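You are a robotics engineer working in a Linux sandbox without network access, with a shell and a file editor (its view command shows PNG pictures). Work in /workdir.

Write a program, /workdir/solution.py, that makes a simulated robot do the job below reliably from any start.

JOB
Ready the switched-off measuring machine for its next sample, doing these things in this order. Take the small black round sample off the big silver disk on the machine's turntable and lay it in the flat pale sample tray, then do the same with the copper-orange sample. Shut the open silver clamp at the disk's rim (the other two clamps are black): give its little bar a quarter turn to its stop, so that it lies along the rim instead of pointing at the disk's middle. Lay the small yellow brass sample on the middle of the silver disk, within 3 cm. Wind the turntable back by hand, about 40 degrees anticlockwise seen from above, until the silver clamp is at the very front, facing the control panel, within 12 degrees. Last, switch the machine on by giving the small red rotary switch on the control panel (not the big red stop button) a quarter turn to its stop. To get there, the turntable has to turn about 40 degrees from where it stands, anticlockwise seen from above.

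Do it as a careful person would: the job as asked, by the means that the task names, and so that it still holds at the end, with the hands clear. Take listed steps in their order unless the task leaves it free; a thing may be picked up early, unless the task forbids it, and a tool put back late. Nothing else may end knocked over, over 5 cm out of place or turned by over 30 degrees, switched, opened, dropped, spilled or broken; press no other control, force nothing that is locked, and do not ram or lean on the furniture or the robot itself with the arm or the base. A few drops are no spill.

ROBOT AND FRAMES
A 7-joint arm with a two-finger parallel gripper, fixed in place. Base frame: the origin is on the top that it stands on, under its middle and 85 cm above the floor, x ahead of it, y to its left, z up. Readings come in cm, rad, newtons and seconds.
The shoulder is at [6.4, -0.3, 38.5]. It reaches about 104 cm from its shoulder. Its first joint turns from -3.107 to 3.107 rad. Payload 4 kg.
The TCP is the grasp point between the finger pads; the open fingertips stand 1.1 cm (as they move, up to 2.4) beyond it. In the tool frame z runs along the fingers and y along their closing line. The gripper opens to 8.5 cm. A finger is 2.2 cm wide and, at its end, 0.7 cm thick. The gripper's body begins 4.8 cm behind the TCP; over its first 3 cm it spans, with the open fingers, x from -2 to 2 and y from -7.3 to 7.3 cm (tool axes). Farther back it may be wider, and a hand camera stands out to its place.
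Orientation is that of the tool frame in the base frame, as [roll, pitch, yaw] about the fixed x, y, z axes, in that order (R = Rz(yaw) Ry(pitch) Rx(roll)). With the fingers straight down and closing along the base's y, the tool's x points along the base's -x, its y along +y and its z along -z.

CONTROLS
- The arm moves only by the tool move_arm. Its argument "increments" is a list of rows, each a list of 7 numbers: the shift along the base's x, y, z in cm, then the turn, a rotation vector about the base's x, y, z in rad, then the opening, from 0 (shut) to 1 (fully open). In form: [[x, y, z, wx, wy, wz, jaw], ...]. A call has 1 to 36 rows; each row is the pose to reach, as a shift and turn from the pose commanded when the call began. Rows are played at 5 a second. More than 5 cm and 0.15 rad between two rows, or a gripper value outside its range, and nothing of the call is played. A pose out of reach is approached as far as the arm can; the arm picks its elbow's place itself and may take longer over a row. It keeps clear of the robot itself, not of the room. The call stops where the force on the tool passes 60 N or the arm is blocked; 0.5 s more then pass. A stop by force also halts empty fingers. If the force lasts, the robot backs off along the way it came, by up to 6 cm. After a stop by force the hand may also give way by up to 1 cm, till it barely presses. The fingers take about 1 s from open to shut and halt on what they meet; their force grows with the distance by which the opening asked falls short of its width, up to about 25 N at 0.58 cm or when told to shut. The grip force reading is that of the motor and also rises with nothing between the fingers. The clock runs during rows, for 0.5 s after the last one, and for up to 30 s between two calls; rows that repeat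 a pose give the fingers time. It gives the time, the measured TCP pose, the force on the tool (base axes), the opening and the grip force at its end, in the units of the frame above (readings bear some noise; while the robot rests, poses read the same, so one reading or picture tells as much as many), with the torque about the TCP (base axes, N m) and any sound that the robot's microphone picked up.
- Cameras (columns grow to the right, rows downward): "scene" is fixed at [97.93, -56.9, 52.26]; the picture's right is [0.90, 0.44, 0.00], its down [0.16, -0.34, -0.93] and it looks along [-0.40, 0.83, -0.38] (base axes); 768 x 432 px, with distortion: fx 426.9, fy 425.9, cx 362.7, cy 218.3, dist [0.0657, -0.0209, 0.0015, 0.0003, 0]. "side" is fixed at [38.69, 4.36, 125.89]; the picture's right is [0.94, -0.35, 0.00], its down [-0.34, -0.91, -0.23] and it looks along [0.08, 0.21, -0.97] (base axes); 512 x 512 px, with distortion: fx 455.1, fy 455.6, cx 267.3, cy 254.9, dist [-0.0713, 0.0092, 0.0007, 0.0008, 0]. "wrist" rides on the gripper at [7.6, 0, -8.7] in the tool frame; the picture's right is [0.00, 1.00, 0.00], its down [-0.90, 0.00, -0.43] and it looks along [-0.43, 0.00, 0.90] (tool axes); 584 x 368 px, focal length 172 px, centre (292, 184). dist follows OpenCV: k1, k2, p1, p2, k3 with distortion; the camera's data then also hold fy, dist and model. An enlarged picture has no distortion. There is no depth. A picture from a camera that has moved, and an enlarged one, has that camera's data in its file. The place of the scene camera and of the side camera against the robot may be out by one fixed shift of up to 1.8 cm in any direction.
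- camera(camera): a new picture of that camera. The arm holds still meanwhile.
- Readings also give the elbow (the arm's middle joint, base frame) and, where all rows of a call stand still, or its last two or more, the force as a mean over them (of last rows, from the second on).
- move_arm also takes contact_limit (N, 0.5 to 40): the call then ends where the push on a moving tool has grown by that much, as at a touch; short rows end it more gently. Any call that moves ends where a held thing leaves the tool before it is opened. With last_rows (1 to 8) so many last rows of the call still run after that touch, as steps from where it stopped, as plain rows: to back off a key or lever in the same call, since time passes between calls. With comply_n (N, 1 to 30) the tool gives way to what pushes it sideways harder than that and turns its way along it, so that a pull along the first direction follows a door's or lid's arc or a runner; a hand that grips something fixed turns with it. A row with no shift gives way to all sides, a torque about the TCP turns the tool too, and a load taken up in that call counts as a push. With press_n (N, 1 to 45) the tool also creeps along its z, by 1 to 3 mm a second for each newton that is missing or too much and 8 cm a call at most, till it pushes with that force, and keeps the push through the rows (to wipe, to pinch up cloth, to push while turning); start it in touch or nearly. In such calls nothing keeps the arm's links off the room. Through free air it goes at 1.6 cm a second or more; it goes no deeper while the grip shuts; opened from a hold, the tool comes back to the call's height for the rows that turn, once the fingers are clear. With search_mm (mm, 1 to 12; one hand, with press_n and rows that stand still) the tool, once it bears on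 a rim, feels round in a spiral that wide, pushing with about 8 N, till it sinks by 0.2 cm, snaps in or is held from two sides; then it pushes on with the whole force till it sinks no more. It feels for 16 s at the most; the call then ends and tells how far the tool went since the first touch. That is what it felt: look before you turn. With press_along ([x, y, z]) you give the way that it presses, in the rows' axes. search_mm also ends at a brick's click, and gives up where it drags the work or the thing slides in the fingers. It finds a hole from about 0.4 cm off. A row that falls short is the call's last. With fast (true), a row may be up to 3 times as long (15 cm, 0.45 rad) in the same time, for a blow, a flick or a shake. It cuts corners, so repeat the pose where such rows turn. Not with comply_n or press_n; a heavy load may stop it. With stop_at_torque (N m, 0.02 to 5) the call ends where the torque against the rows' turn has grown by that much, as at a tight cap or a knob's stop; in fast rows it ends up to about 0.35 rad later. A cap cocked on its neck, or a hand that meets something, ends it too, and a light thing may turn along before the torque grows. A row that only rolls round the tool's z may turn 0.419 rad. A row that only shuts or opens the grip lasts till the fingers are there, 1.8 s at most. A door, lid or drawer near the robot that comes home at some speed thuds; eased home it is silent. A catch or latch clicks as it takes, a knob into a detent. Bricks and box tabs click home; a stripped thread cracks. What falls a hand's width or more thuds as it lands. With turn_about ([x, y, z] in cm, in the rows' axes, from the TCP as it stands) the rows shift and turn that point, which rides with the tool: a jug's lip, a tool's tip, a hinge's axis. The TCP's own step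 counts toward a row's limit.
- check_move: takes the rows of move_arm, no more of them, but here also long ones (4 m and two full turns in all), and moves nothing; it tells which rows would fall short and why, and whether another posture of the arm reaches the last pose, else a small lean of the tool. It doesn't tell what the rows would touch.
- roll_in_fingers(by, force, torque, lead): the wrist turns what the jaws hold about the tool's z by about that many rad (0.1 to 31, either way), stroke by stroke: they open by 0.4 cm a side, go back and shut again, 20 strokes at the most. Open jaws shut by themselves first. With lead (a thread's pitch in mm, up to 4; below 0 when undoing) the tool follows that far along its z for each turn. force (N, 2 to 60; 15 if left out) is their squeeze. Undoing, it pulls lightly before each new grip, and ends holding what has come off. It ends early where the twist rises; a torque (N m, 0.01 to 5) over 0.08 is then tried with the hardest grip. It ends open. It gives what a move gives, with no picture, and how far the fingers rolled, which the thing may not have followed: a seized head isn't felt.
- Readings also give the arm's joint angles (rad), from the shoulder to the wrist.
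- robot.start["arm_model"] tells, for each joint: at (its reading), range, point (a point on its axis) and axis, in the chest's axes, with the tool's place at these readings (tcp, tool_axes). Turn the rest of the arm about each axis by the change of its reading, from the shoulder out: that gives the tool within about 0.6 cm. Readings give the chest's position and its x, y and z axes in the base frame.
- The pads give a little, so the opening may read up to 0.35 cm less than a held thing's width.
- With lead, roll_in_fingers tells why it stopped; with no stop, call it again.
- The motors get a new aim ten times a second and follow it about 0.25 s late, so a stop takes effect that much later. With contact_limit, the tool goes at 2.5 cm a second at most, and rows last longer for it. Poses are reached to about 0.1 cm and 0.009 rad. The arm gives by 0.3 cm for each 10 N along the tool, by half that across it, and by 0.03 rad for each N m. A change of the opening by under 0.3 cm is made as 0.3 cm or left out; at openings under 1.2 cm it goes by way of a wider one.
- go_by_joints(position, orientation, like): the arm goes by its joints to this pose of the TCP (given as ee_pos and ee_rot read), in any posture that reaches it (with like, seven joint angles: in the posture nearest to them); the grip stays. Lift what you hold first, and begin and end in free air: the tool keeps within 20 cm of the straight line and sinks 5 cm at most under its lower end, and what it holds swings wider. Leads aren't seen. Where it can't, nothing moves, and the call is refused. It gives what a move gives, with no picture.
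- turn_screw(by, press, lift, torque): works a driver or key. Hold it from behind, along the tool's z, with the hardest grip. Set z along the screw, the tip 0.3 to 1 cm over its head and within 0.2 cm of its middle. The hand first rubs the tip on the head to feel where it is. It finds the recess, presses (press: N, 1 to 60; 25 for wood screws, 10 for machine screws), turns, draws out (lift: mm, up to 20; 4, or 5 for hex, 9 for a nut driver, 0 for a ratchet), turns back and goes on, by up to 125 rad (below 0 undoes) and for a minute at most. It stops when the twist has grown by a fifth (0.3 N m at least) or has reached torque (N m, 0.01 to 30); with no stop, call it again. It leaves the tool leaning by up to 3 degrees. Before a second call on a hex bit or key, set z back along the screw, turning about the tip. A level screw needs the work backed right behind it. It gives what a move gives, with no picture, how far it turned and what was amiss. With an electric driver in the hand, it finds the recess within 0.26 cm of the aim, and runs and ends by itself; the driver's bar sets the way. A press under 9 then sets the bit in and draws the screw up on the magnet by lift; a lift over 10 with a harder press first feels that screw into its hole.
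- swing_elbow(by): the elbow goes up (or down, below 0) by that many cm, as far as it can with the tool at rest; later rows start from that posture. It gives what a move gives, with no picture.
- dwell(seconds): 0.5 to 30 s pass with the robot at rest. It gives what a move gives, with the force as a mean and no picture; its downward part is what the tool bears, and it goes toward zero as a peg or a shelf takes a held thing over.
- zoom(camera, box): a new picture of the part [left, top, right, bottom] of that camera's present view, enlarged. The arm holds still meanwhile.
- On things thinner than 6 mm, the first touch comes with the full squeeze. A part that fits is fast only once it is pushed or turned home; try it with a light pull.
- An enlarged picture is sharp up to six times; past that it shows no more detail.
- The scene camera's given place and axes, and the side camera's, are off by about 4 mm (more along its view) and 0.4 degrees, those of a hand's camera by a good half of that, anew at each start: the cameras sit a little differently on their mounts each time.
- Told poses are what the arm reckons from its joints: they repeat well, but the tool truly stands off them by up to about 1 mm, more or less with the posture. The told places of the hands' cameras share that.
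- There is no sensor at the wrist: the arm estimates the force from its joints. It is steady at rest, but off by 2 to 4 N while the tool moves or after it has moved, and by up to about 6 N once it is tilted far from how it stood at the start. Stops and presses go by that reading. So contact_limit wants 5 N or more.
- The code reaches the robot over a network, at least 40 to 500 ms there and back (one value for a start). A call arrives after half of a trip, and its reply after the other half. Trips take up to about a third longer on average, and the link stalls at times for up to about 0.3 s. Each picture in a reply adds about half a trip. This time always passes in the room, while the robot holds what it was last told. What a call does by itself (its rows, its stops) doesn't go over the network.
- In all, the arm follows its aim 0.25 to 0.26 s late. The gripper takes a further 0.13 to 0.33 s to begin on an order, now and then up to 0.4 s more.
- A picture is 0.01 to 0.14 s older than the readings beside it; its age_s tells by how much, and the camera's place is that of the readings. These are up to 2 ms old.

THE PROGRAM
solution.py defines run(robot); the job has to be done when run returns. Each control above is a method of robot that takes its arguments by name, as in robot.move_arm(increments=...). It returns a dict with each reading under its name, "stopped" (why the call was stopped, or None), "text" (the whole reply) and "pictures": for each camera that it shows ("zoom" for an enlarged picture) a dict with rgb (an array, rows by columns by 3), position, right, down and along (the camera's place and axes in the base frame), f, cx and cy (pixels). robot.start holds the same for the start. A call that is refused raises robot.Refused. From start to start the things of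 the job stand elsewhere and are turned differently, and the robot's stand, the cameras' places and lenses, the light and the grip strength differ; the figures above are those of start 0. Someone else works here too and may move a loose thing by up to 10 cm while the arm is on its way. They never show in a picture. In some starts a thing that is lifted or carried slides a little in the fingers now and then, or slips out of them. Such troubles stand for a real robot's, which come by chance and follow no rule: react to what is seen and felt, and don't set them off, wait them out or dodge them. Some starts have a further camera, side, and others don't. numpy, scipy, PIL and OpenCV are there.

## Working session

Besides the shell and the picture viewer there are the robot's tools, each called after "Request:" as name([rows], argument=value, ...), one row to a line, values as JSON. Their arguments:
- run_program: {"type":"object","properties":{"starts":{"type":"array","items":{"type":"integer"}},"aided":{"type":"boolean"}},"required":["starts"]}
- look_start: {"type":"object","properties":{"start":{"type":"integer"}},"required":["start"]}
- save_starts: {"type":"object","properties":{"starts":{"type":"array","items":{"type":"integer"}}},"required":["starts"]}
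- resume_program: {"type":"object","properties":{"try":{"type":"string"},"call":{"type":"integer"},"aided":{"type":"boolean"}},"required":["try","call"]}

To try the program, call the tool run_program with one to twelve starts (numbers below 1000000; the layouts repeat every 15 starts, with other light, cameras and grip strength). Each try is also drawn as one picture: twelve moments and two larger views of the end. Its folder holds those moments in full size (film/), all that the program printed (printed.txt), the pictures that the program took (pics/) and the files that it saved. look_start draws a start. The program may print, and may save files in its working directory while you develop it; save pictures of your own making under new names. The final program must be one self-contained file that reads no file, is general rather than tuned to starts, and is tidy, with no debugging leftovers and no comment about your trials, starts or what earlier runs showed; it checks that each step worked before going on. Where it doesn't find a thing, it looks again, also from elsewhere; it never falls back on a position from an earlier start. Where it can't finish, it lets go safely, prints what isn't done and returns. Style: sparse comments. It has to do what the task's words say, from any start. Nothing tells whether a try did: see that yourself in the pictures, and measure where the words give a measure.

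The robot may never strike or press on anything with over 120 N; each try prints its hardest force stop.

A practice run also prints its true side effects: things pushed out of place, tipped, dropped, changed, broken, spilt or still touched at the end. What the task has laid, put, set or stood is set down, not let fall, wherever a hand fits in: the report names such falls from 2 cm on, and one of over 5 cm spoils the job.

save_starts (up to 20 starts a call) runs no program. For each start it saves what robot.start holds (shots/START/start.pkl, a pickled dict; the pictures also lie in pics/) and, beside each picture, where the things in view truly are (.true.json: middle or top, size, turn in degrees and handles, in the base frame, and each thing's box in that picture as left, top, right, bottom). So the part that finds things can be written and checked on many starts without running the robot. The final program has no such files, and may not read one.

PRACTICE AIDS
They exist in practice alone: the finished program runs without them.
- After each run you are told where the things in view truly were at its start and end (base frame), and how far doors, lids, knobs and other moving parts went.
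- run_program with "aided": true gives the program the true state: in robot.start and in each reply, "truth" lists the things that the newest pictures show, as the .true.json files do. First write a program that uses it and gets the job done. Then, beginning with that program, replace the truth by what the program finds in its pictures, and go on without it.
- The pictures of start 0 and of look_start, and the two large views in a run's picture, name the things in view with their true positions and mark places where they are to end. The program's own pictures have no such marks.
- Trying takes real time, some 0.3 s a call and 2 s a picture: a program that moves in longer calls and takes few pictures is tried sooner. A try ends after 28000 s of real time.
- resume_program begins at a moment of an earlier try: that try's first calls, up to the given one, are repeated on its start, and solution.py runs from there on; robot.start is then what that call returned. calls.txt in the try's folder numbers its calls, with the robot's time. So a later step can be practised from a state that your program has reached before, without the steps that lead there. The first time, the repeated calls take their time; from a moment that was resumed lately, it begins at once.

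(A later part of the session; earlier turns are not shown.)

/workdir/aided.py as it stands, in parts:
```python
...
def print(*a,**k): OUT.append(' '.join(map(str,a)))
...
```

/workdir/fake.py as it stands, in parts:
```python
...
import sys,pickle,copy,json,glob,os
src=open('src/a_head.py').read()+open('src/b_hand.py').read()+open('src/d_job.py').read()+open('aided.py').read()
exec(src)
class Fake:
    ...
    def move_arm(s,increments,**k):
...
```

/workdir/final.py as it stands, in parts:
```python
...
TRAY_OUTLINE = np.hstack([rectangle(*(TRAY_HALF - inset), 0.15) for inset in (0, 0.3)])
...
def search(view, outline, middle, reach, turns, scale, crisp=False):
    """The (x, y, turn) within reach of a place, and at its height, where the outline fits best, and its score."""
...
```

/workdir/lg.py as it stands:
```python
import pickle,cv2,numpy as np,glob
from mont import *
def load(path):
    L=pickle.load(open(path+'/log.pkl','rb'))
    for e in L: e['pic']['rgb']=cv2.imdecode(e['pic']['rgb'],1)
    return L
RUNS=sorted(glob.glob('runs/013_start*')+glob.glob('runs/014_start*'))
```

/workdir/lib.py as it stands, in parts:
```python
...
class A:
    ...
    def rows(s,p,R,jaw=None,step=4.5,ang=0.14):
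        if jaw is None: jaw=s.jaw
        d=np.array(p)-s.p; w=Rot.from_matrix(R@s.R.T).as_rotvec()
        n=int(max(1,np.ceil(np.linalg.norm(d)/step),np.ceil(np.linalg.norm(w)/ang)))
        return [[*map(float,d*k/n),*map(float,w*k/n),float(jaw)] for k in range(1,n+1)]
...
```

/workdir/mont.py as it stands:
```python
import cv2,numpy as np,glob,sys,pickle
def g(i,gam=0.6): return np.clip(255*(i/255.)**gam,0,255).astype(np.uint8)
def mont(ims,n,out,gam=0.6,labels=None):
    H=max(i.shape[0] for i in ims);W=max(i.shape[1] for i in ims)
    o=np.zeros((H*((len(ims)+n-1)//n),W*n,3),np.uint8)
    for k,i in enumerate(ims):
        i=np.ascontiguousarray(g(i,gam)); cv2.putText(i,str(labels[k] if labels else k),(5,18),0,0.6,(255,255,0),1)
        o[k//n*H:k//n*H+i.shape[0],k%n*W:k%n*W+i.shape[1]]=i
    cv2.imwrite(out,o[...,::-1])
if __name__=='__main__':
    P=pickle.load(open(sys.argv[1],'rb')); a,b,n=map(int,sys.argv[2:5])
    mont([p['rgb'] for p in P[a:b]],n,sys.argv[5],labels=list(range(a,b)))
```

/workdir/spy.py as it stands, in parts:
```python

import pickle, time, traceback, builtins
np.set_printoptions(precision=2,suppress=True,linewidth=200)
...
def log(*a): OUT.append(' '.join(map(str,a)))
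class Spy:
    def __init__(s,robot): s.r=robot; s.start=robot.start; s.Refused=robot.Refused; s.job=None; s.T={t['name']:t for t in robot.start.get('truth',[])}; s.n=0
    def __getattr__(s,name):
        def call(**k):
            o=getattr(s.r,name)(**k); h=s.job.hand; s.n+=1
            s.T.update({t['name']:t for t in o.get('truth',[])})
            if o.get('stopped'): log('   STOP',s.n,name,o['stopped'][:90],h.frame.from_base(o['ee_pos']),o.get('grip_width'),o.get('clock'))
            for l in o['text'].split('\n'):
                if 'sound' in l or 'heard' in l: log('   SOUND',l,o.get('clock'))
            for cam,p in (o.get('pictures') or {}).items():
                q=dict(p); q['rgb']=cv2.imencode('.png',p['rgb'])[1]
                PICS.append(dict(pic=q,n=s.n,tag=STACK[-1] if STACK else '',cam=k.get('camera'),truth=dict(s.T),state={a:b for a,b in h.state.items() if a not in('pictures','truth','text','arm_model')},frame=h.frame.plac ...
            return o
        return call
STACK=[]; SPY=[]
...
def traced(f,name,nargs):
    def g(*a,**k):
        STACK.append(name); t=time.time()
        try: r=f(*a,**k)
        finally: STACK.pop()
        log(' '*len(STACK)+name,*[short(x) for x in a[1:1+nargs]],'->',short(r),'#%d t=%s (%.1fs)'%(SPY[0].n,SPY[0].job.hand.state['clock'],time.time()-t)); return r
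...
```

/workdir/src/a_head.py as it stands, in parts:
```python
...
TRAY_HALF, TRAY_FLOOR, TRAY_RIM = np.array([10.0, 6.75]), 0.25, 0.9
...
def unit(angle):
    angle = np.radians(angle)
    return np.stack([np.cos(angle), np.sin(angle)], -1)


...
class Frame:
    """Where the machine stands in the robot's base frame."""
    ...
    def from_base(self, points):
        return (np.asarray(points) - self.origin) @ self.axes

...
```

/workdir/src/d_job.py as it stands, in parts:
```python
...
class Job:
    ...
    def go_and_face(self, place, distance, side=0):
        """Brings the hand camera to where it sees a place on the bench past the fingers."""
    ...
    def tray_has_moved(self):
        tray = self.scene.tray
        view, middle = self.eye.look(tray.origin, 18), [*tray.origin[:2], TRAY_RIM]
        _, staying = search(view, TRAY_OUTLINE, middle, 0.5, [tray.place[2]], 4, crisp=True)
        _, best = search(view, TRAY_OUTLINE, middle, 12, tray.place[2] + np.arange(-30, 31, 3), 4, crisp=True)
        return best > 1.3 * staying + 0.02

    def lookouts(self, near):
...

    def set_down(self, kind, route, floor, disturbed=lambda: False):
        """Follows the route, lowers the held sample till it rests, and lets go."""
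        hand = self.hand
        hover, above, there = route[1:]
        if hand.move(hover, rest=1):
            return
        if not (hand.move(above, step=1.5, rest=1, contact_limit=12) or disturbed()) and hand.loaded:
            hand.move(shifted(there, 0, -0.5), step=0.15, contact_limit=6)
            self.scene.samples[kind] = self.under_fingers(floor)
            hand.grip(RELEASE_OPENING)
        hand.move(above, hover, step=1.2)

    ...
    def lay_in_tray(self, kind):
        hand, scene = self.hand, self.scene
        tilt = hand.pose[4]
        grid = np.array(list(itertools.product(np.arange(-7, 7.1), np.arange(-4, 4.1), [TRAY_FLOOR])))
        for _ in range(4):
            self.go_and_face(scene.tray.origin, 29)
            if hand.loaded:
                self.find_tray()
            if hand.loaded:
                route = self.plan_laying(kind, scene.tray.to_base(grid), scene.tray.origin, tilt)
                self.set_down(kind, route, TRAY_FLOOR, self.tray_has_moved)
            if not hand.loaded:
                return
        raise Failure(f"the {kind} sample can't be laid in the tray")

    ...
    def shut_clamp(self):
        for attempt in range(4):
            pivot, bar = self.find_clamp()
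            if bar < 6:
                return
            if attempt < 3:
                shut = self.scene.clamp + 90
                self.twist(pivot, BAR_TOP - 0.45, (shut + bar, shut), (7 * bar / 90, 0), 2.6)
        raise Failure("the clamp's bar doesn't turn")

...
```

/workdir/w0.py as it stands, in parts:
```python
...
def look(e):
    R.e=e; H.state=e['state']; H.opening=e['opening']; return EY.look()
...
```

View /workdir/runs/018_start41/film.png

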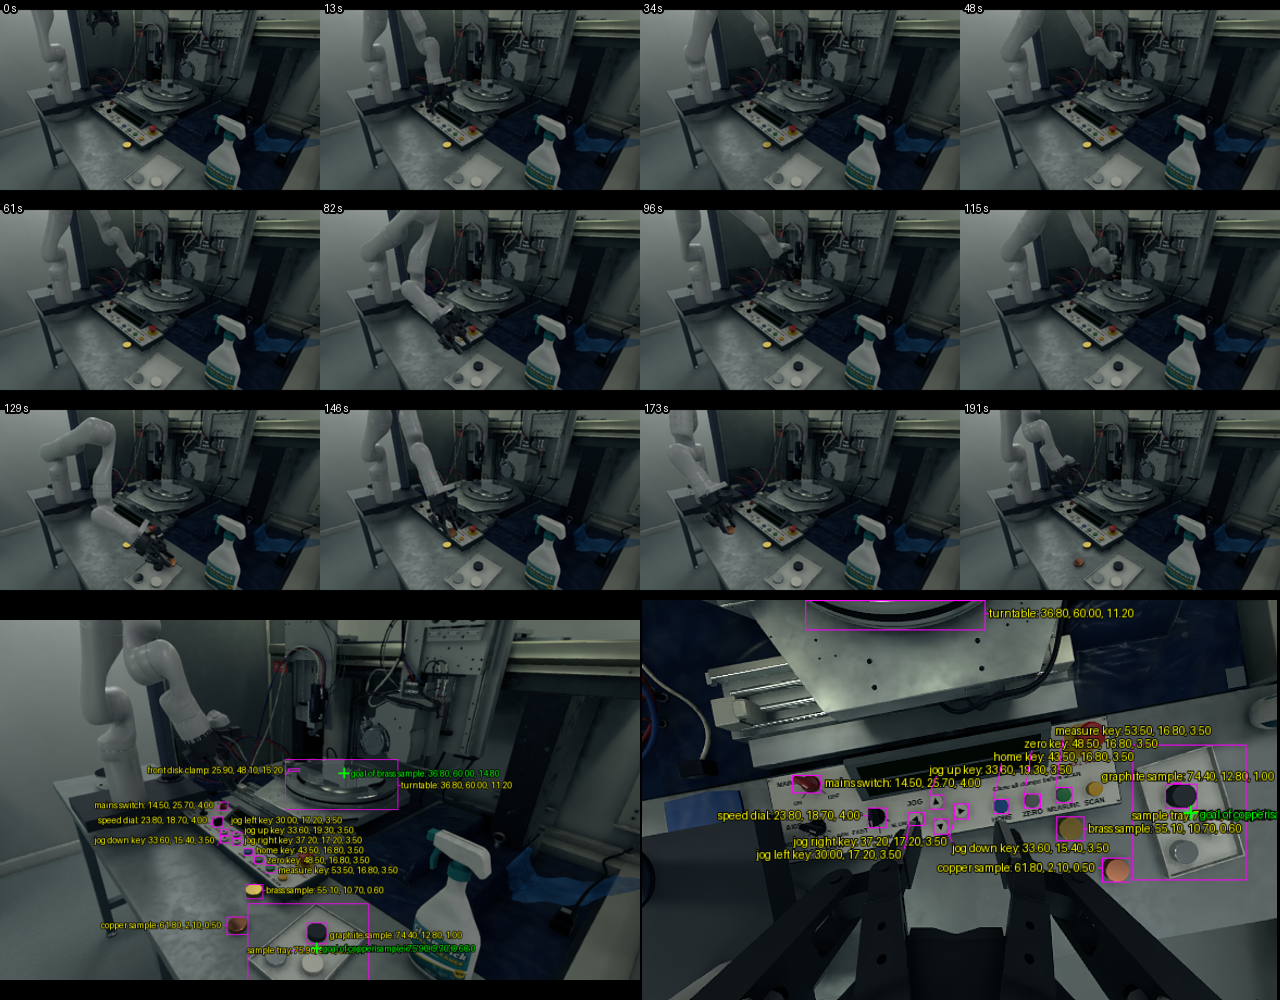

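```bash
cd /workdir && cat w0.py | head -40; cat > w8.py <<'EOF'
import pickle, glob, sys, cv2, numpy as np
from final import *
from w0 import look
np.set_printoptions(precision=2,suppress=True,linewidth=200)
L=pickle.load(open('runs/018_start41/log.pkl','rb'))
ims=[]
for e in L:
    if e['tag']=='tray_has_moved':
        ims.append(cv2.cvtColor(cv2.imdecode(e['pic']['rgb'],1),cv2.COLOR_RGB2BGR))
print([i.shape for i in ims])
cv2.imwrite('/tmp/a.png',ims[1])
EOF
python3 w8.py
```

```text
import pickle,glob,sys,time,os,collections
exec(''.join(open('src/'+n+'.py').read() for n in ('a_head','b_hand','c_eye','d_job')))
np.set_printoptions(precision=2,suppress=True,linewidth=200)
from lg import load,RUNS
from rc import start
from mont import mont
NAMES={'black':'graphite sample','copper':'copper sample','brass':'brass sample','alumina':'alumina sample','steel':'steel sample'}
class Replay:
    def __init__(s): s.start=start(0)
    def zoom(s,**k): return {'pictures':{'zoom':s.e['pic']}}
R=Replay(); H=Hand(R); EY=Eye(R,H)
def look(e):
    R.e=e; H.state=e['state']; H.opening=e['opening']; return EY.look()
def setup(L):
    EY.mount_error=np.zeros(6); H.frame=Frame(*L[0]['frame']).then(Frame(2,-2,2))
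    H.frame=H.frame.then(match_panel(look(L[0]))); ok=EY.calibrate([look(e) for e in L[:4]]); assert ok
def tpos(e,n): return Frame(*e['frame']).from_base(e['truth'][n]['centre'])
[(368, 584, 3), (368, 584, 3), (368, 584, 3), (368, 584, 3), (368, 584, 3)]
```

View /tmp/a.png

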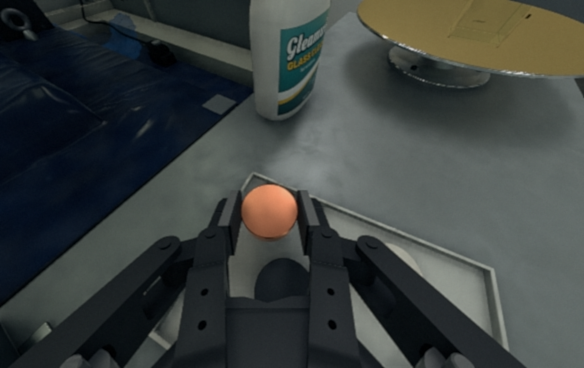

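```bash
cd /workdir && cat > w8.py <<'EOF'
from w0 import *
from multiprocessing import Pool
def one(f):
    L=pickle.load(open(f,'rb')); out=[]
    rng=np.random.default_rng(1)
    for e in L:
        if e['tag']=='tray_has_moved':
            p=dict(e['pic']); p['rgb']=cv2.imdecode(p['rgb'],1); e=dict(e,pic=p)
            H.frame=Frame(*e['frame']); EY.mount_error=e['err']
            v=look(e); t=e['truth']['sample tray']
            c=H.frame.from_base(t['centre']); yaw=t['yaw_deg']-e['frame'][2] if 'yaw_deg' in t else None
            if yaw is None: print(t); return []
            row=[]
            for k in range(4):
                d=(0 if k==0 else rng.uniform(2,10))*unit(rng.uniform(0,360))
                mid=[*(c[:2]+d),TRAY_RIM]
                _,st=search(v,TRAY_OUTLINE,mid,0.5,[yaw],4,crisp=True)
                pl,best=search(v,TRAY_OUTLINE,mid,12,yaw+np.arange(-30,31,3),4,crisp=True)
                row.append('%.1f: %.2f/%.2f miss %.1f'%(np.linalg.norm(d),st,best,np.linalg.norm(pl[:2]-c[:2])))
            out.append(f[5:16]+' '+' | '.join(row))
    return out
with Pool(8) as P:
    for o in P.map(one,sorted(glob.glob('runs/01[678]*/log.pkl'))): print('\n'.join(o))
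EOF
nproc; python3 w8.py
```

```text
2
{'name': 'sample tray', 'centre': [81.7, 10.0, 0.5], 'size': [20.0, 13.5, 0.9], 'yaw': -102.0, 'tilt': 0, 'foot_top_z': [0.0, 0.9]}
{'name': 'sample tray', 'centre': [64.6, 0.0, 0.5], 'size': [20.0, 13.5, 0.9], 'yaw': 105.0, 'tilt': 0, 'foot_top_z': [0.0, 0.9]}
{'name': 'sample tray', 'centre': [80.4, 20.3, 0.5], 'size': [20.0, 13.5, 0.9], 'yaw': -113.0, 'tilt': 0, 'foot_top_z': [0.0, 0.9]}
{'name': 'sample tray', 'centre': [89.3, 3.2, 0.5], 'size': [20.0, 13.5, 0.9], 'yaw': 123.0, 'tilt': 0, 'foot_top_z': [0.0, 0.9]}
{'name': 'sample tray', 'centre': [86.1, 5.8, 0.5], 'size': [20.0, 13.5, 0.9], 'yaw': -117.0, 'tilt': 0, 'foot_top_z': [0.0, 0.9]}
{'name': 'sample tray', 'centre': [85.4, -1.0, 0.5], 'size': [20.0, 13.5, 0.9], 'yaw': 96.0, 'tilt': 0, 'foot_top_z': [0.0, 0.9]}
{'name': 'sample tray', 'centre': [77.8, 8.1, 0.5], 'size': [20.0, 13.5, 0.9], 'yaw': 94.0, 'tilt': 0, 'foot_top_z': [0.0, 0.9]}
{'name': 'sample tray', 'centre': [75.9, 9.7, 0.5], 'size': [20.0, 13.5, 0.9], 'yaw': 97.0, 'tilt': 0, 'foot_top_z': [0.0, 0.9]}
{'name': 'sample tray', 'centre': [96.1, 6.0, 0.5], 'size': [20.0, 13.5, 0.9], 'yaw': 16.0, 'tilt': 0, 'foot_top_z': [0.0, 0.9]}
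{'name': 'sample tray', 'centre': [76.5, 19.7, 0.5], 'size': [20.0, 13.5, 0.9], 'yaw': 90.0, 'tilt': 0, 'foot_top_z': [0.0, 0.9]}
{'name': 'sample tray', 'centre': [81.7, 10.0, 0.5], 'size': [20.0, 13.5, 0.9], 'yaw': -102.0, 'tilt': 0, 'foot_top_z': [0.0, 0.9]}
{'name': 'sample tray', 'centre': [8.5, -88.9, 0.5], 'size': [20.0, 13.5, 0.9], 'yaw': 119.0, 'tilt': 0, 'foot_top_z': [0.0, 0.9]}
{'name': 'sample tray', 'centre': [91.4, 8.1, 0.5], 'size': [20.0, 13.5, 0.9], 'yaw': -145.0, 'tilt': 0, 'foot_top_z': [0.0, 0.9]}
{'name': 'sample tray', 'centre': [87.4, 7.7, 0.5], 'size': [20.0, 13.5, 0.9], 'yaw': -113.0, 'tilt': 0, 'foot_top_z': [0.0, 0.9]}
```

```bash
cd /workdir && sed -i "s/t\['yaw_deg'\]-e\['frame'\]\[2\] if 'yaw_deg' in t else None/t['yaw']-e['frame'][2]/; s/Pool(8)/Pool(2)/" w8.py && python3 w8.py
```

```text
016_start17 0.0: 0.33/0.34 miss 0.3 | 9.6: 0.15/0.33 miss 0.3 | 9.6: 0.18/0.33 miss 0.3 | 5.4: 0.01/0.34 miss 0.3
016_start17 0.0: 0.42/0.42 miss 0.4 | 6.4: -0.00/0.42 miss 0.3 | 8.0: 0.01/0.42 miss 0.3 | 4.6: 0.02/0.43 miss 0.3
016_start22 0.0: 0.30/0.30 miss 0.3 | 9.6: 0.03/0.30 miss 0.3 | 9.6: 0.12/0.31 miss 0.3 | 5.4: 0.07/0.30 miss 0.3
016_start22 0.0: 0.37/0.37 miss 0.4 | 6.4: 0.08/0.37 miss 0.4 | 8.0: 0.05/0.36 miss 0.4 | 4.6: 0.21/0.37 miss 0.4
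017_start30 0.0: 0.29/0.29 miss 0.3 | 9.6: 0.18/0.29 miss 0.4 | 9.6: 0.22/0.29 miss 0.3 | 5.4: 0.02/0.29 miss 0.3
017_start30 0.0: 0.42/0.42 miss 0.3 | 6.4: 0.15/0.43 miss 0.2 | 8.0: 0.02/0.42 miss 0.2 | 4.6: 0.22/0.43 miss 0.2
017_start31 0.0: 0.31/0.31 miss 0.2 | 9.6: 0.03/0.31 miss 0.2 | 9.6: 0.03/0.31 miss 0.2 | 5.4: 0.00/0.31 miss 0.2
017_start31 0.0: 0.39/0.39 miss 0.3 | 6.4: 0.00/0.39 miss 0.3 | 8.0: 0.01/0.39 miss 0.4 | 4.6: 0.02/0.39 miss 0.3
017_start32 0.0: 0.30/0.31 miss 0.2 | 9.6: 0.13/0.30 miss 0.2 | 9.6: 0.12/0.30 miss 0.2 | 5.4: 0.01/0.31 miss 0.2
017_start32 0.0: 0.40/0.41 miss 0.2 | 6.4: 0.09/0.40 miss 0.2 | 8.0: 0.01/0.41 miss 0.2 | 4.6: 0.01/0.41 miss 0.2
017_start33 0.0: 0.27/0.28 miss 0.2 | 9.6: 0.02/0.28 miss 0.3 | 9.6: 0.00/0.28 miss 0.3 | 5.4: 0.01/0.28 miss 0.3
017_start33 0.0: 0.35/0.35 miss 0.4 | 6.4: 0.11/0.35 miss 0.3 | 8.0: 0.21/0.35 miss 0.4 | 4.6: 0.01/0.34 miss 0.3
017_start34 0.0: 0.28/0.28 miss 0.0 | 9.6: 0.11/0.28 miss 0.0 | 9.6: 0.08/0.28 miss 0.0 | 5.4: 0.07/0.28 miss 0.0
017_start34 0.0: 0.36/0.37 miss 0.2 | 6.4: 0.17/0.36 miss 0.2 | 8.0: 0.03/0.36 miss 0.2 | 4.6: 0.09/0.36 miss 0.1
017_start35 0.0: 0.21/0.22 miss 0.2 | 9.6: 0.09/0.22 miss 0.2 | 9.6: 0.08/0.21 miss 0.2 | 5.4: 0.08/0.22 miss 0.2
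017_start35 0.0: 0.08/0.14 miss 9.6 | 6.4: 0.04/0.20 miss 15.0 | 8.0: -0.00/0.09 miss 8.5 | 4.6: 0.05/0.21 miss 15.2
017_start35 0.0: 0.09/0.13 miss 9.6 | 5.6: 0.02/0.13 miss 9.6 | 5.2: 0.01/0.13 miss 9.6 | 4.1: 0.04/0.21 miss 14.1
017_start36 0.0: 0.36/0.36 miss 0.2 | 9.6: 0.07/0.36 miss 0.2 | 9.6: 0.00/0.36 miss 0.2 | 5.4: 0.19/0.36 miss 0.2
017_start36 0.0: 0.39/0.39 miss 0.3 | 6.4: 0.08/0.39 miss 0.3 | 8.0: 0.01/0.39 miss 0.3 | 4.6: 0.23/0.40 miss 0.3
017_start37 0.0: 0.28/0.29 miss 0.2 | 9.6: -0.00/0.29 miss 0.2 | 9.6: 0.09/0.29 miss 0.2 | 5.4: 0.10/0.29 miss 0.2
017_start37 0.0: 0.36/0.37 miss 0.3 | 6.4: 0.08/0.37 miss 0.3 | 8.0: 0.05/0.36 miss 0.3 | 4.6: 0.21/0.37 miss 0.3
018_start38 0.0: 0.37/0.38 miss 0.3 | 9.6: 0.07/0.38 miss 0.3 | 9.6: 0.13/0.38 miss 0.3 | 5.4: 0.01/0.38 miss 0.3
018_start38 0.0: 0.21/0.28 miss 9.6 | 6.4: 0.07/0.22 miss 9.7 | 8.0: 0.03/0.20 miss 0.2 | 4.6: 0.08/0.21 miss 0.3
018_start39 0.0: 0.31/0.32 miss 0.1 | 9.6: 0.02/0.31 miss 0.1 | 9.6: 0.02/0.32 miss 0.1 | 5.4: 0.03/0.32 miss 0.1
018_start39 0.0: 0.38/0.39 miss 0.1 | 6.4: 0.05/0.39 miss 0.1 | 8.0: 0.02/0.39 miss 0.1 | 4.6: 0.01/0.39 miss 0.1
018_start40 0.0: 0.33/0.33 miss 0.3 | 9.6: 0.04/0.34 miss 0.4 | 9.6: 0.12/0.32 miss 0.5 | 5.4: -0.01/0.33 miss 0.3
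018_start40 0.0: 0.39/0.40 miss 0.3 | 6.4: 0.10/0.41 miss 0.6 | 8.0: 0.08/0.41 miss 0.4 | 4.6: 0.22/0.44 miss 0.4
018_start41 0.0: 0.33/0.33 miss 0.3 | 9.6: 0.09/0.34 miss 0.2 | 9.6: 0.26/0.34 miss 0.3 | 5.4: 0.01/0.33 miss 0.3
018_start41 0.0: 0.09/0.22 miss 8.5 | 6.4: 0.05/0.16 miss 9.9 | 8.0: -0.00/0.17 miss 10.2 | 4.6: 0.08/0.10 miss 0.2
018_start41 0.0: 0.10/0.22 miss 8.5 | 5.6: 0.01/0.21 miss 10.3 | 5.2: 0.00/0.22 miss 8.5 | 4.1: 0.08/0.10 miss 0.2
018_start41 0.0: 0.09/0.22 miss 8.5 | 5.9: 0.03/0.19 miss 9.2 | 9.7: 0.00/0.10 miss 0.3 | 6.3: 0.03/0.23 miss 8.5
018_start41 0.0: 0.09/0.20 miss 9.1 | 9.8: 0.01/0.18 miss 9.7 | 2.9: 0.00/0.22 miss 9.7 | 8.2: 0.03/0.09 miss 0.3
018_start42 0.0: 0.39/0.40 miss 0.0 | 9.6: -0.02/0.39 miss 0.0 | 9.6: 0.17/0.38 miss 0.0 | 5.4: -0.01/0.40 miss 0.0
018_start42 0.0: 0.16/0.16 miss 0.1 | 6.4: 0.08/0.16 miss 0.1 | 8.0: -0.00/0.16 miss 0.2 | 4.6: 0.08/0.15 miss 0.1
018_start43 0.0: 0.30/0.30 miss 0.0 | 9.6: 0.04/0.30 miss 0.0 | 9.6: 0.02/0.30 miss 0.0 | 5.4: 0.08/0.30 miss 0.0
018_start43 0.0: 0.37/0.38 miss 0.2 | 6.4: 0.20/0.37 miss 0.2 | 8.0: 0.02/0.37 miss 0.2 | 4.6: 0.11/0.37 miss 0.2
018_start44 0.0: 0.23/0.24 miss 0.8 | 9.6: 0.01/0.21 miss 0.9 | 9.6: 0.02/0.20 miss 0.6 | 5.4: -0.01/0.26 miss 0.8
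018_start44 0.0: 0.01/0.12 miss 10.1 | 6.4: 0.13/0.14 miss 12.1 | 8.0: 0.00/0.08 miss 2.5 | 4.6: 0.02/0.12 miss 10.2
018_start44 0.0: 0.01/0.12 miss 12.0 | 5.6: 0.06/0.15 miss 17.6 | 5.2: 0.07/0.16 miss 16.5 | 4.1: 0.02/0.13 miss 9.6
```

```bash
cd /workdir && python3 - <<'EOF'
import re
p='src/d_job.py'; s=open(p).read()
s=s.replace("        return best > 1.3 * staying + 0.02\n","        return best > max(0.25, 1.5 * staying)\n")
s=s.replace("""        for _ in range(4):
            self.go_and_face(scene.tray.origin, 29)
""","""        for attempt in range(4):
            self.go_and_face(scene.tray.origin, 29)
""")
s=s.replace("self.set_down(kind, route, TRAY_FLOOR, self.tray_has_moved)","self.set_down(kind, route, TRAY_FLOOR, self.tray_has_moved if attempt < 2 else None)")
s=s.replace("def set_down(self, kind, route, floor, disturbed=lambda: False):","def set_down(self, kind, route, floor, disturbed=None):")
s=s.replace("contact_limit=12) or disturbed()) and hand.loaded:","contact_limit=12) or disturbed and disturbed()) and hand.loaded:")
open(p,'w').write(s)
p='spy.py'; s=open(p).read()
s=s.replace("""        def call(**k):
            o=getattr(s.r,name)(**k); h=s.job.hand; s.n+=1
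""","""        def call(**k):
            h=s.job.hand
            o=s.dropping(k) if name=='move_arm' and h.loaded and s.drops else None
            if o is None: o=getattr(s.r,name)(**k)
            s.n+=1
""")
s=s.replace("""    def __getattr__(s,name):
""","""    def dropping(s,k):
        h=s.job.hand; rows=np.array(k['increments']); kind,test=s.drops[0]
        if KIND[0]!=kind: return None
        P=h.frame.from_base(np.array(h.state['ee_pos'])+rows[:,:3])
        hit=[i for i,p in enumerate(P) if test(p)]
        if not hit: return None
        s.drops.pop(0); i=hit[0]
        s.r.move_arm(increments=rows[:i+1].tolist()); s.r.move_arm(increments=[[0]*6+[0.6]]*2)
        o=s.r.move_arm(increments=[[0]*7]*3); o['stopped']='TEST DROP'; return o
    def __getattr__(s,name):
""")
s=s.replace("s.n=0\n","s.n=0; s.drops=list(DROPS.get(int(os.getcwd().split('start')[-1].split('_')[0]),[]))\n",1)
s=s.replace("import pickle, time, traceback, builtins","import pickle, time, traceback, builtins, os\nKIND=[None]\nDROPS={}\n#DROPS")
s=s.replace("        STACK.append(name); t=time.time()\n","        STACK.append(name); t=time.time()\n        if name=='transfer': KIND[0]=a[1]\n")
open(p,'w').write(s)
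EOF
cat > build.sh <<'EOF'
#!/bin/sh
cd /workdir; cat src/a_head.py src/b_hand.py src/c_eye.py src/d_job.py > final.py
if [ "$1" = final ]; then cp final.py solution.py; else cat final.py spy.py > solution.py; [ -n "$1" ] && cat "$1" >> solution.py; fi
python3 -m py_compile solution.py
EOF
cat > drops1.py <<'EOF'
DROPS.update({
 45:[('black',lambda p:p[1]<-16),('copper',lambda p:p[1]<-34)],
 46:[('black',lambda p:p[1]<-21),('copper',lambda p:p[1]<-40)],
 47:[('black',lambda p:p[1]<-27)],
 48:[('black',lambda p:p[1]<-31),('copper',lambda p:p[1]<-43)],
})
EOF
./build.sh drops1.py; grep -h "left the tool" -r runs/*/log.txt | cut -c100-
```

```text
now the measured one [68.86, 8.17, 15.7] 2.69 48.1
 measured one [79.93, -0.29, 8.47] 0.63 155.7
easured one [  3.14 -47.47  14.7 ] 0.0 215.6
measured one [  2.58 -58.79   7.88] 2.5 234.9
easured one [ 26.2  -55.     9.52] 0.0 161.5
easured one [  3.4  -52.87  22.26] 2.84 229.7
measured one [ 14.11 -47.97  14.53] 0.0 225.2
```

Request:
run_program(starts=[45,46,47,48], aided=true)

```text
start 45: the program ran to its end; ended at 371 s after 183 calls; force stops 0; side effects: none; picture: runs/019_start45/film.png
truly, at the start (base frame, cm): graphite sample middle [41.8, 60.0, 15.5], turned 0.0 degrees; sample tray middle [77.8, 8.1, 0.5], turned 94.0 degrees; copper sample middle [37.3, 48.7, 15.3], turned 80.0 degrees; front disk clamp middle [30.9, 48.1, 15.2], turned to 90.0 degrees (shut 0.0, open 90.0); brass sample middle [93.5, 0.8, 0.6], turned -24.0 degrees; middle of the circular disk top [41.8, 60.0, 14.8], turned -40.0 degrees; turntable middle [41.8, 60.0, 11.2], turned to -40.0 degrees (shut 0.0, open 360.0); mains switch middle [19.5, 25.7, 4.0], turned to 0.0 degrees (shut 0.0, open 90.0);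 black sensor lead middle [50.0, 58.0, 38.5]; black filter lead middle [50.6, 59.2, 39.1]; black trigger lead middle [25.5, 63.0, 59.9]; arm head middle [22.0, 65.3, 44.2], slid to 0.0 (shut 0.0, open 7.2); grey probe lead middle [24.9, 64.1, 63.9]; grey shutter lead middle [24.8, 65.4, 63.2]; sensor drum middle [56.0, 59.7, 29.1], turned to 0.0 degrees (shut 0.0, open 10.0)
truly, at the end (base frame, cm): graphite sample middle [77.4, 12.1, 1.0], turned -132.0 degrees; sample tray middle [77.8, 8.1, 0.5], turned 94.0 degrees; copper sample middle [74.9, 7.9, 0.8], turned -162.0 degrees; front disk clamp middle [41.7, 43.8, 15.2], turned to 0.0 degrees (shut 0.0, open 90.0); brass sample middle [41.8, 60.1, 15.4], turned 107.0 degrees; middle of the circular disk top [41.9, 60.0, 14.8], turned 2.0 degrees; turntable middle [41.9, 60.0, 11.2], turned to 1.8 degrees (shut 0.0, open 360.0); mains switch middle [19.5, 25.7, 4.0], turned to 90.0 degrees (shut 0.0, open 90.0); jog right key middle [42.2, 17.2, 3.5], slid to -0.0 (shut 0.0, open 0.2); jog down key middle [38.6, 15.4, 3.5], slid to -0.0 (shut 0.0, open 0.2); jog up key middle [38.6, 19.3, 3.5], slid to -0.0 (shut 0.0, open 0.2); home key middle [48.5, 16.8, 3.5], slid to -0.0 (shut 0.0, open 0.2); jog left key middle [35.0, 17.2, 3.5], slid to -0.0 (shut 0.0, open 0.2); zero key middle [53.5, 16.8, 3.5], slid to -0.0 (shut 0.0, open 0.2); speed dial middle [28.8, 18.7, 4.0], turned to 60.0 degrees (shut 0.0, open 120.0); measure key middle [58.5, 16.8, 3.5], slid to -0.0 (shut 0.0, open 0.2)
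truly, parts that move: front disk clamp turns from 0 (shut) to 90 (open) degrees: 90 at the start, -0.1 to 90 on the way, 0 at the end; turntable turns from 0 (shut) to 360 (open) degrees: -40 at the start, -40 to 1.8 on the way, 1.8 at the end; mains switch turns from 0 (shut) to 90 (open) degrees: 0 at the start, 0 to 90 on the way, 90 at the end; arm head slides from 0 (shut) to 72 (open) mm: 0 at the start, 0 to 0 on the way, 0 at the end; sensor drum turns from 0 (shut) to 10 (open) degrees: 0 at the start, 0 to 0 on the way, 0 at the end; jog right key slides from 0 (shut) to 2 (open) mm: -0 at the start, -0 to -0 on the way, -0 at the end; jog down key slides from 0 (shut) to 2 (open) mm: -0 at the start, -0 to -0 on the way, -0 at the end; jog up key slides from 0 (shut) to 2 (open) mm: -0 at the start, -0 to -0 on the way, -0 at the end

start 46: the program ran to its end; ended at 375 s after 183 calls; force stops 0; side effects: none; picture: runs/019_start46/film.png
truly, at the start (base frame, cm): graphite sample middle [41.8, 60.0, 15.5], turned 0.0 degrees; sample tray middle [86.1, 5.8, 0.5], turned -117.0 degrees; copper sample middle [32.7, 65.1, 15.3], turned -95.0 degrees; front disk clamp middle [30.9, 48.1, 15.2], turned to 90.0 degrees (shut 0.0, open 90.0); brass sample middle [65.5, -10.1, 0.6], turned 30.0 degrees; middle of the circular disk top [41.8, 60.0, 14.8], turned -40.0 degrees; turntable middle [41.8, 60.0, 11.2], turned to -40.0 degrees (shut 0.0, open 360.0); mains switch middle [19.5, 25.7, 4.0], turned to 0.0 degrees (shut 0.0, open 90.0); blue air hose middle [-1.4, 49.7, 19.7]; red air hose middle [-2.3, 51.9, 20.0]; white probe cable middle [-2.4, 56.5, 17.6]; arm head middle [22.0, 65.3, 44.2], slid to 0.0 (shut 0.0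, open 7.2); grey signal lead middle [-0.5, 70.8, 21.1]; arm carriage middle [11.0, 75.3, 49.8], slid to 0.0 (shut 0.0, open 13.8); second belt pulley middle [19.4, 49.8, 11.3], turned to 358.1 degrees (shut 0.0, open 360.0); black trigger lead middle [25.5, 63.0, 59.9]
truly, at the end (base frame, cm): graphite sample middle [85.8, 2.6, 1.0], turned -126.0 degrees; sample tray middle [86.1, 5.8, 0.5], turned -117.0 degrees; copper sample middle [81.3, 2.6, 0.8], turned -81.0 degrees; front disk clamp middle [41.9, 43.8, 15.2], turned to 0.0 degrees (shut 0.0, open 90.0); brass sample middle [42.2, 60.1, 15.4], turned 150.0 degrees; middle of the circular disk top [41.9, 60.0, 14.8], turned 2.0 degrees; turntable middle [41.9, 60.0, 11.2], turned to 2.3 degrees (shut 0.0, open 360.0); mains switch middle [19.5, 25.7, 4.0], turned to 90.0 degrees (shut 0.0, open 90.0); jog right key middle [42.2, 17.2, 3.5], slid to -0.0 (shut 0.0, open 0.2); jog down key middle [38.6, 15.4, 3.5], slid to -0.0 (shut 0.0, open 0.2); jog up key middle [38.6, 19.3, 3.5], slid to -0.0 (shut 0.0, open 0.2); home key middle [48.5, 16.8, 3.5], slid to -0.0 (shut 0.0, open 0.2); jog left key middle [35.0, 17.2, 3.5], slid to -0.0 (shut 0.0, open 0.2); zero key middle [53.5, 16.8, 3.5], slid to -0.0 (shut 0.0, open 0.2); speed dial middle [28.8, 18.7, 4.0], turned to 60.0 degrees (shut 0.0, open 120.0); measure key middle [58.5, 16.8, 3.5], slid to -0.0 (shut 0.0, open 0.2)
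truly, parts that move: front disk clamp turns from 0 (shut) to 90 (open) degrees: 90 at the start, -0 to 90 on the way, 0 at the end; turntable turns from 0 (shut) to 360 (open) degrees: -40 at the start, -40 to 2.3 on the way, 2.3 at the end; mains switch turns from 0 (shut) to 90 (open) degrees: 0 at the start, 0 to 90 on the way, 90 at the end; arm head slides from 0 (shut) to 72 (open) mm: 0 at the start, 0 to 0 on the way, 0 at the end; arm carriage slides from 0 (shut) to 138 (open) mm: 0 at the start, 0 to 0 on the way, 0 at the end; second belt pulley turns from 0 (shut) to 360 (open) degrees: 358.1 at the start, -20.9 to 358.1 on the way, -20.9 at the end; jog right key slides from 0 (shut) to 2 (open) mm: -0 at the start, -0 to -0 on the way, -0 at the end; jog down key slides from 0 (shut) to 2 (open) mm: -0 at the start, -0 to -0 on the way, -0 at the end

start 47: the program ran to its end; ended at 360 s after 178 calls; force stops 0; side effects: none; picture: runs/019_start47/film.png
truly, at the start (base frame, cm): graphite sample middle [41.8, 60.0, 15.5], turned 0.0 degrees; sample tray middle [81.7, 10.0, 0.5], turned -102.0 degrees; copper sample middle [40.6, 71.3, 15.3], turned 52.0 degrees; front disk clamp middle [30.9, 48.1, 15.2], turned to 90.0 degrees (shut 0.0, open 90.0); brass sample middle [52.3, -3.8, 0.6], turned 98.0 degrees; middle of the circular disk top [41.8, 60.0, 14.8], turned -40.0 degrees; turntable middle [41.8, 60.0, 11.2], turned to -40.0 degrees (shut 0.0, open 360.0); mains switch middle [19.5, 25.7, 4.0], turned to 0.0 degrees (shut 0.0, open 90.0); black sensor lead middle [50.0, 58.0, 38.5]; black filter lead middle [50.6, 59.2, 39.1]; home key middle [48.5, 16.8, 3.5], slid to -0.0 (shut 0.0, open 0.2); emergency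 stop middle [62.8, 24.7, 5.5], slid to -0.0 (shut 0.0, open 0.6); zero key middle [53.5, 16.8, 3.5], slid to -0.0 (shut 0.0, open 0.2); jog right key middle [42.2, 17.2, 3.5], slid to -0.0 (shut 0.0, open 0.2); sensor drum middle [56.0, 59.7, 29.1], turned to 0.0 degrees (shut 0.0, open 10.0); measure key middle [58.5, 16.8, 3.5], slid to -0.0 (shut 0.0, open 0.2)
truly, at the end (base frame, cm): graphite sample middle [83.2, 6.7, 1.0], turned 68.0 degrees; sample tray middle [81.7, 10.0, 0.5], turned -102.0 degrees; copper sample middle [78.1, 6.8, 0.8], turned -27.0 degrees; front disk clamp middle [41.8, 43.8, 15.2], turned to 0.0 degrees (shut 0.0, open 90.0); brass sample middle [41.9, 59.9, 15.4], turned -176.0 degrees; middle of the circular disk top [41.9, 60.0, 14.8], turned 2.0 degrees; turntable middle [41.9, 60.0, 11.2], turned to 2.0 degrees (shut 0.0, open 360.0); mains switch middle [19.5, 25.7, 4.0], turned to 90.0 degrees (shut 0.0, open 90.0); jog right key middle [42.2, 17.2, 3.5], slid to -0.0 (shut 0.0, open 0.2); jog down key middle [38.6, 15.4, 3.5], slid to -0.0 (shut 0.0, open 0.2); jog up key middle [38.6, 19.3, 3.5], slid to -0.0 (shut 0.0, open 0.2); home key middle [48.5, 16.8, 3.5], slid to -0.0 (shut 0.0, open 0.2); jog left key middle [35.0, 17.2, 3.5], slid to -0.0 (shut 0.0, open 0.2); zero key middle [53.5, 16.8, 3.5], slid to -0.0 (shut 0.0, open 0.2); speed dial middle [28.8, 18.7, 4.0], turned to 60.0 degrees (shut 0.0, open 120.0); measure key middle [58.5, 16.8, 3.5], slid to -0.0 (shut 0.0, open 0.2)
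truly, parts that move: front disk clamp turns from 0 (shut) to 90 (open) degrees: 90 at the start, -0.1 to 90 on the way, 0 at the end; turntable turns from 0 (shut) to 360 (open) degrees: -40 at the start, -40 to 2 on the way, 2 at the end; mains switch turns from 0 (shut) to 90 (open) degrees: 0 at the start, 0 to 90 on the way, 90 at the end; home key slides from 0 (shut) to 2 (open) mm: -0 at the start, -0 to -0 on the way, -0 at the end; emergency stop slides from 0 (shut) to 6 (open) mm: -0 at the start, -0 to -0 on the way, -0 at the end; zero key slides from 0 (shut) to 2 (open) mm: -0 at the start, -0 to -0 on the way, -0 at the end; jog right key slides from 0 (shut) to 2 (open) mm: -0 at the start, -0 to 0.1 on the way, -0 at the end; sensor drum turns from 0 (shut) to 10 (open) degrees: 0 at the start, 0 to 0 on the way, 0 at the end

start 48: the program ran to its end; ended at 119 s after 64 calls; force stops 0; side effects: sample graphite was dropped, not set down; sample graphite doesn't lie flat; graphite sample was let fall 14 cm into its place; picture: runs/019_start48/film.png
truly, at the start (base frame, cm): graphite sample middle [41.8, 60.0, 15.5], turned 0.0 degrees; sample tray middle [80.4, 20.3, 0.5], turned -113.0 degrees; copper sample middle [36.6, 68.2, 15.3], turned 100.0 degrees; front disk clamp middle [30.9, 48.1, 15.2], turned to 90.0 degrees (shut 0.0, open 90.0); brass sample middle [67.3, -4.0, 0.6], turned 161.0 degrees; middle of the circular disk top [41.8, 60.0, 14.8], turned -40.0 degrees; turntable middle [41.8, 60.0, 11.2], turned to -40.0 degrees (shut 0.0, open 360.0); mains switch middle [19.5, 25.7, 4.0], turned to 0.0 degrees (shut 0.0, open 90.0); black sensor lead middle [50.0, 58.0, 38.5]; black filter lead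 middle [50.6, 59.2, 39.1]; black trigger lead middle [25.5, 63.0, 59.9]; sensor drum middle [56.0, 59.7, 29.1], turned to 0.0 degrees (shut 0.0, open 10.0)
truly, at the end (base frame, cm): graphite sample middle [52.7, 29.4, 2.0], turned 3.0 degrees; sample tray middle [80.4, 20.3, 0.5], turned -113.0 degrees; copper sample middle [36.6, 68.2, 15.3], turned 100.0 degrees; front disk clamp middle [30.9, 48.1, 15.2], turned to 90.0 degrees (shut 0.0, open 90.0); brass sample middle [67.3, -4.0, 0.6], turned 161.0 degrees; middle of the circular disk top [41.8, 60.0, 14.8], turned -40.0 degrees; turntable middle [41.8, 60.0, 11.2], turned to -40.0 degrees (shut 0.0, open 360.0); mains switch middle [19.5, 25.7, 4.0], turned to 0.0 degrees (shut 0.0, open 90.0); jog right key middle [42.2, 17.2, 3.5], slid to -0.0 (shut 0.0, open 0.2); jog down key middle [38.6, 15.4, 3.5], slid to -0.0 (shut 0.0, open 0.2); jog up key middle [38.6, 19.3, 3.5], slid to -0.0 (shut 0.0, open 0.2); home key middle [48.5, 16.8, 3.5], slid to -0.0 (shut 0.0, open 0.2); jog left key middle [35.0, 17.2, 3.5], slid to -0.0 (shut 0.0, open 0.2); zero key middle [53.5, 16.8, 3.5], slid to -0.0 (shut 0.0, open 0.2); speed dial middle [28.8, 18.7, 4.0], turned to 60.0 degrees (shut 0.0, open 120.0); measure key middle [58.5, 16.8, 3.5], slid to -0.0 (shut 0.0, open 0.2)
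truly, parts that move: front disk clamp turns from 0 (shut) to 90 (open) degrees: 90 at the start, 90 to 90 on the way, 90 at the end; turntable turns from 0 (shut) to 360 (open) degrees: -40 at the start, -40 to -40 on the way, -40 at the end; mains switch turns from 0 (shut) to 90 (open) degrees: 0 at the start, 0 to 0 on the way, 0 at the end; sensor drum turns from 0 (shut) to 10 (open) degrees: 0 at the start, 0 to 0 on the way, 0 at the end; jog right key slides from 0 (shut) to 2 (open) mm: -0 at the start, -0 to -0 on the way, -0 at the end; jog down key slides from 0 (shut) to 2 (open) mm: -0 at the start, -0 to -0 on the way, -0 at the end; jog up key slides from 0 (shut) to 2 (open) mm: -0 at the start, -0 to -0 on the way, -0 at the end; home key slides from 0 (shut) to 2 (open) mm: -0 at the start, -0 to -0 on the way, -0 at the end
Stopped: the black sample isn't in sight. Not done: lay the black sample in the tray; lay the copper sample in the tray; shut the silver clamp; lay the brass sample on the disk; wind the turntable back; switch the machine on.
```

```bash
cd /workdir && for d in runs/019*; do echo "== $d"; grep -A7 -E "TEST DROP" $d/log.txt | cut -c1-200; done; tail -22 runs/019_start48/log.txt | cut -c1-200
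```

```text
== runs/019_start45
   STOP 33 move_arm TEST DROP [ -0.05 -18.28  22.35] 0.0 64.7
  sightings -> ((1.08,copper,[ -4.54 -11.4   14.8 ])) #36 t=69.1 (0.2s)
  sightings -> ((1.75,copper,[ -4.54 -11.38  14.8 ])) #38 t=71.2 (0.2s)
  sightings -> ((1.23,copper,[ -4.52 -11.37  14.8 ])) #40 t=73.4 (0.3s)
  sightings -> ((1.25,black,[ -0.44 -18.46  13.1 ]),(1.22,copper,[ -4.57 -11.45  14.8 ])) #42 t=75.7 (0.7s)
 find_sample black [  0.09 -17.76   0.  ] -> [ -0.44 -18.46  13.1 ] #42 t=75.7 (6.5s)
 lies_in_tray black -> False #42 t=75.7 (0.0s)
  plan_pinch -> [ -0.27 -19.45  15.53  99.64  50.  ] #42 t=75.7 (0.2s)
--
   STOP 76 move_arm TEST DROP [  9.23 -34.54  19.43] 0.0 158.6
  sightings -> () #80 t=168.1 (0.3s)
  sightings -> () #82 t=170.2 (0.3s)
  sightings -> ((2.22,black,[ 35.67 -47.87   0.25]),(1.87,copper,[  9.84 -50.89   0.  ])) #84 t=173.5 (0.8s)
 find_sample copper [  9.45 -34.33   0.  ] -> [  9.84 -50.89   0.  ] #84 t=173.5 (7.2s)
   match_tray -> None #85 t=173.5 (0.5s)
   match_tray -> [ 36.07 -51.88  94.01] #87 t=177.2 (0.5s)
  find_tray -> None #87 t=177.2 (3.1s)
== runs/019_start46
   STOP 33 move_arm TEST DROP [  0.05 -21.93  22.05] 0.0 67.4
  sightings -> ((1.53,copper,[-9.18  5.07 14.8 ])) #36 t=71.4 (0.2s)
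  sightings -> ((1.49,copper,[-9.22  5.01 14.8 ])) #38 t=73.5 (0.2s)
  sightings -> ((1.42,copper,[-9.22  5.09 14.8 ])) #40 t=75.8 (0.2s)
  sightings -> ((1.23,black,[  1.27 -22.42   9.1 ])) #42 t=78.1 (0.6s)
 find_sample black [  0.18 -21.56   0.  ] -> [  1.27 -22.42   9.1 ] #42 t=78.1 (6.4s)
 lies_in_tray black -> False #42 t=78.1 (0.0s)
  plan_pinch -> [  1.53 -23.4   11.53 105.25  50.  ] #42 t=78.1 (0.2s)
--
   STOP 76 move_arm TEST DROP [ 18.24 -41.34  18.22] 0.0 162.2
  sightings -> () #80 t=174.0 (0.2s)
  sightings -> () #82 t=176.0 (0.3s)
  sightings -> ((2.16,copper,[  6.49 -54.97   0.  ]),(2.15,brass,[ 23.69 -70.11   0.  ])) #84 t=179.0 (0.7s)
 find_sample copper [ 18.45 -41.2    0.  ] -> [  6.49 -54.97   0.  ] #84 t=179.0 (7.2s)
   match_tray -> None #85 t=179.0 (0.6s)
   match_tray -> [ 44.29 -54.18  63.16] #87 t=183.2 (0.5s)
  find_tray -> None #87 t=183.2 (3.2s)
== runs/019_start47
   STOP 34 move_arm TEST DROP [  4.88 -27.39  20.82] 0.0 67.8
  sightings -> ((1.60,copper,[-1.31 11.15 14.8 ])) #37 t=72.5 (0.3s)
  sightings -> () #39 t=74.4 (0.1s)
  sightings -> ((1.45,copper,[-1.3  11.14 14.8 ])) #41 t=76.6 (0.2s)
  sightings -> () #43 t=78.9 (0.6s)
  sightings -> ((2.33,brass,[ 10.44 -63.8    0.  ])) #46 t=85.7 (0.7s)
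  sightings -> () #48 t=88.7 (0.5s)
  sightings -> () #50 t=91.4 (0.4s)
== runs/019_start48
   STOP 36 move_arm TEST DROP [ 11.51 -31.36  19.14] 0.0 70.4
  sightings -> () #40 t=82.8 (0.2s)
  sightings -> () #42 t=84.8 (0.2s)
  sightings -> ((1.95,brass,[ 25.4  -64.01   0.  ])) #44 t=88.2 (0.6s)
  sightings -> () #46 t=91.3 (0.3s)
  sightings -> () #48 t=93.9 (0.3s)
  sightings -> ((1.48,brass,[ 25.46 -63.96   0.  ])) #50 t=97.4 (0.3s)
  sightings -> ((1.82,brass,[ 25.33 -64.     0.  ])) #53 t=105.8 (0.8s)
  sightings -> ((1.17,copper,[-5.29  8.15 14.8 ]),(0.72,black,[-0.   -0.03 14.8 ])) #25 t=47.3 (0.2s)
  sightings -> ((1.47,copper,[-5.28  8.2  14.8 ]),(0.85,black,[-0.08 -0.01 14.8 ]),(-0.07,black,[-17.82  10.77  13.1 ])) #27 t=49.3 (0.2s)
 find_sample black [ 0.   0.  14.8] -> [-0.08 -0.01 14.8 ] #27 t=49.3 (2.9s)
 lies_in_tray black -> False #27 t=49.3 (0.0s)
  plan_pinch -> [-0.09 -1.02 17.23 89.25 50.  ] #27 t=49.3 (0.2s)
    round [-0.03  0.07 14.8 ] 0.63
    round [-0.    0.02 14.8 ] 0.74
 pick black -> True #34 t=62.8 (5.5s)
   STOP 36 move_arm TEST DROP [ 11.51 -31.36  19.14] 0.0 70.4
  sightings -> () #40 t=82.8 (0.2s)
  sightings -> () #42 t=84.8 (0.2s)
  sightings -> ((1.95,brass,[ 25.4  -64.01   0.  ])) #44 t=88.2 (0.6s)
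  sightings -> () #46 t=91.3 (0.3s)
  sightings -> () #48 t=93.9 (0.3s)
  sightings -> ((1.48,brass,[ 25.46 -63.96   0.  ])) #50 t=97.4 (0.3s)
  sightings -> ((1.82,brass,[ 25.33 -64.     0.  ])) #53 t=105.8 (0.8s)
  sightings -> ((1.39,copper,[-5.29  8.11 14.8 ])) #55 t=109.7 (0.2s)
  sightings -> ((1.46,copper,[-5.26  8.15 14.8 ])) #57 t=111.7 (0.2s)
  sightings -> ((1.46,copper,[-5.29  8.16 14.8 ])) #59 t=113.9 (0.3s)
  sightings -> () #61 t=116.3 (0.5s)
withdraw -> None #62 t=119.0 (0.7s)
frame [41.71 60.    0.05] [ 0.09 -0.07  0.14  0.11  0.05 -0.02] strangers [array([3.17, 3.11, 0.25]), array([ 6.2 , -3.09,  0.25])] samples {'brass': array([ 25.33, -64.  ,   0.  ]), 'copper': array([
```

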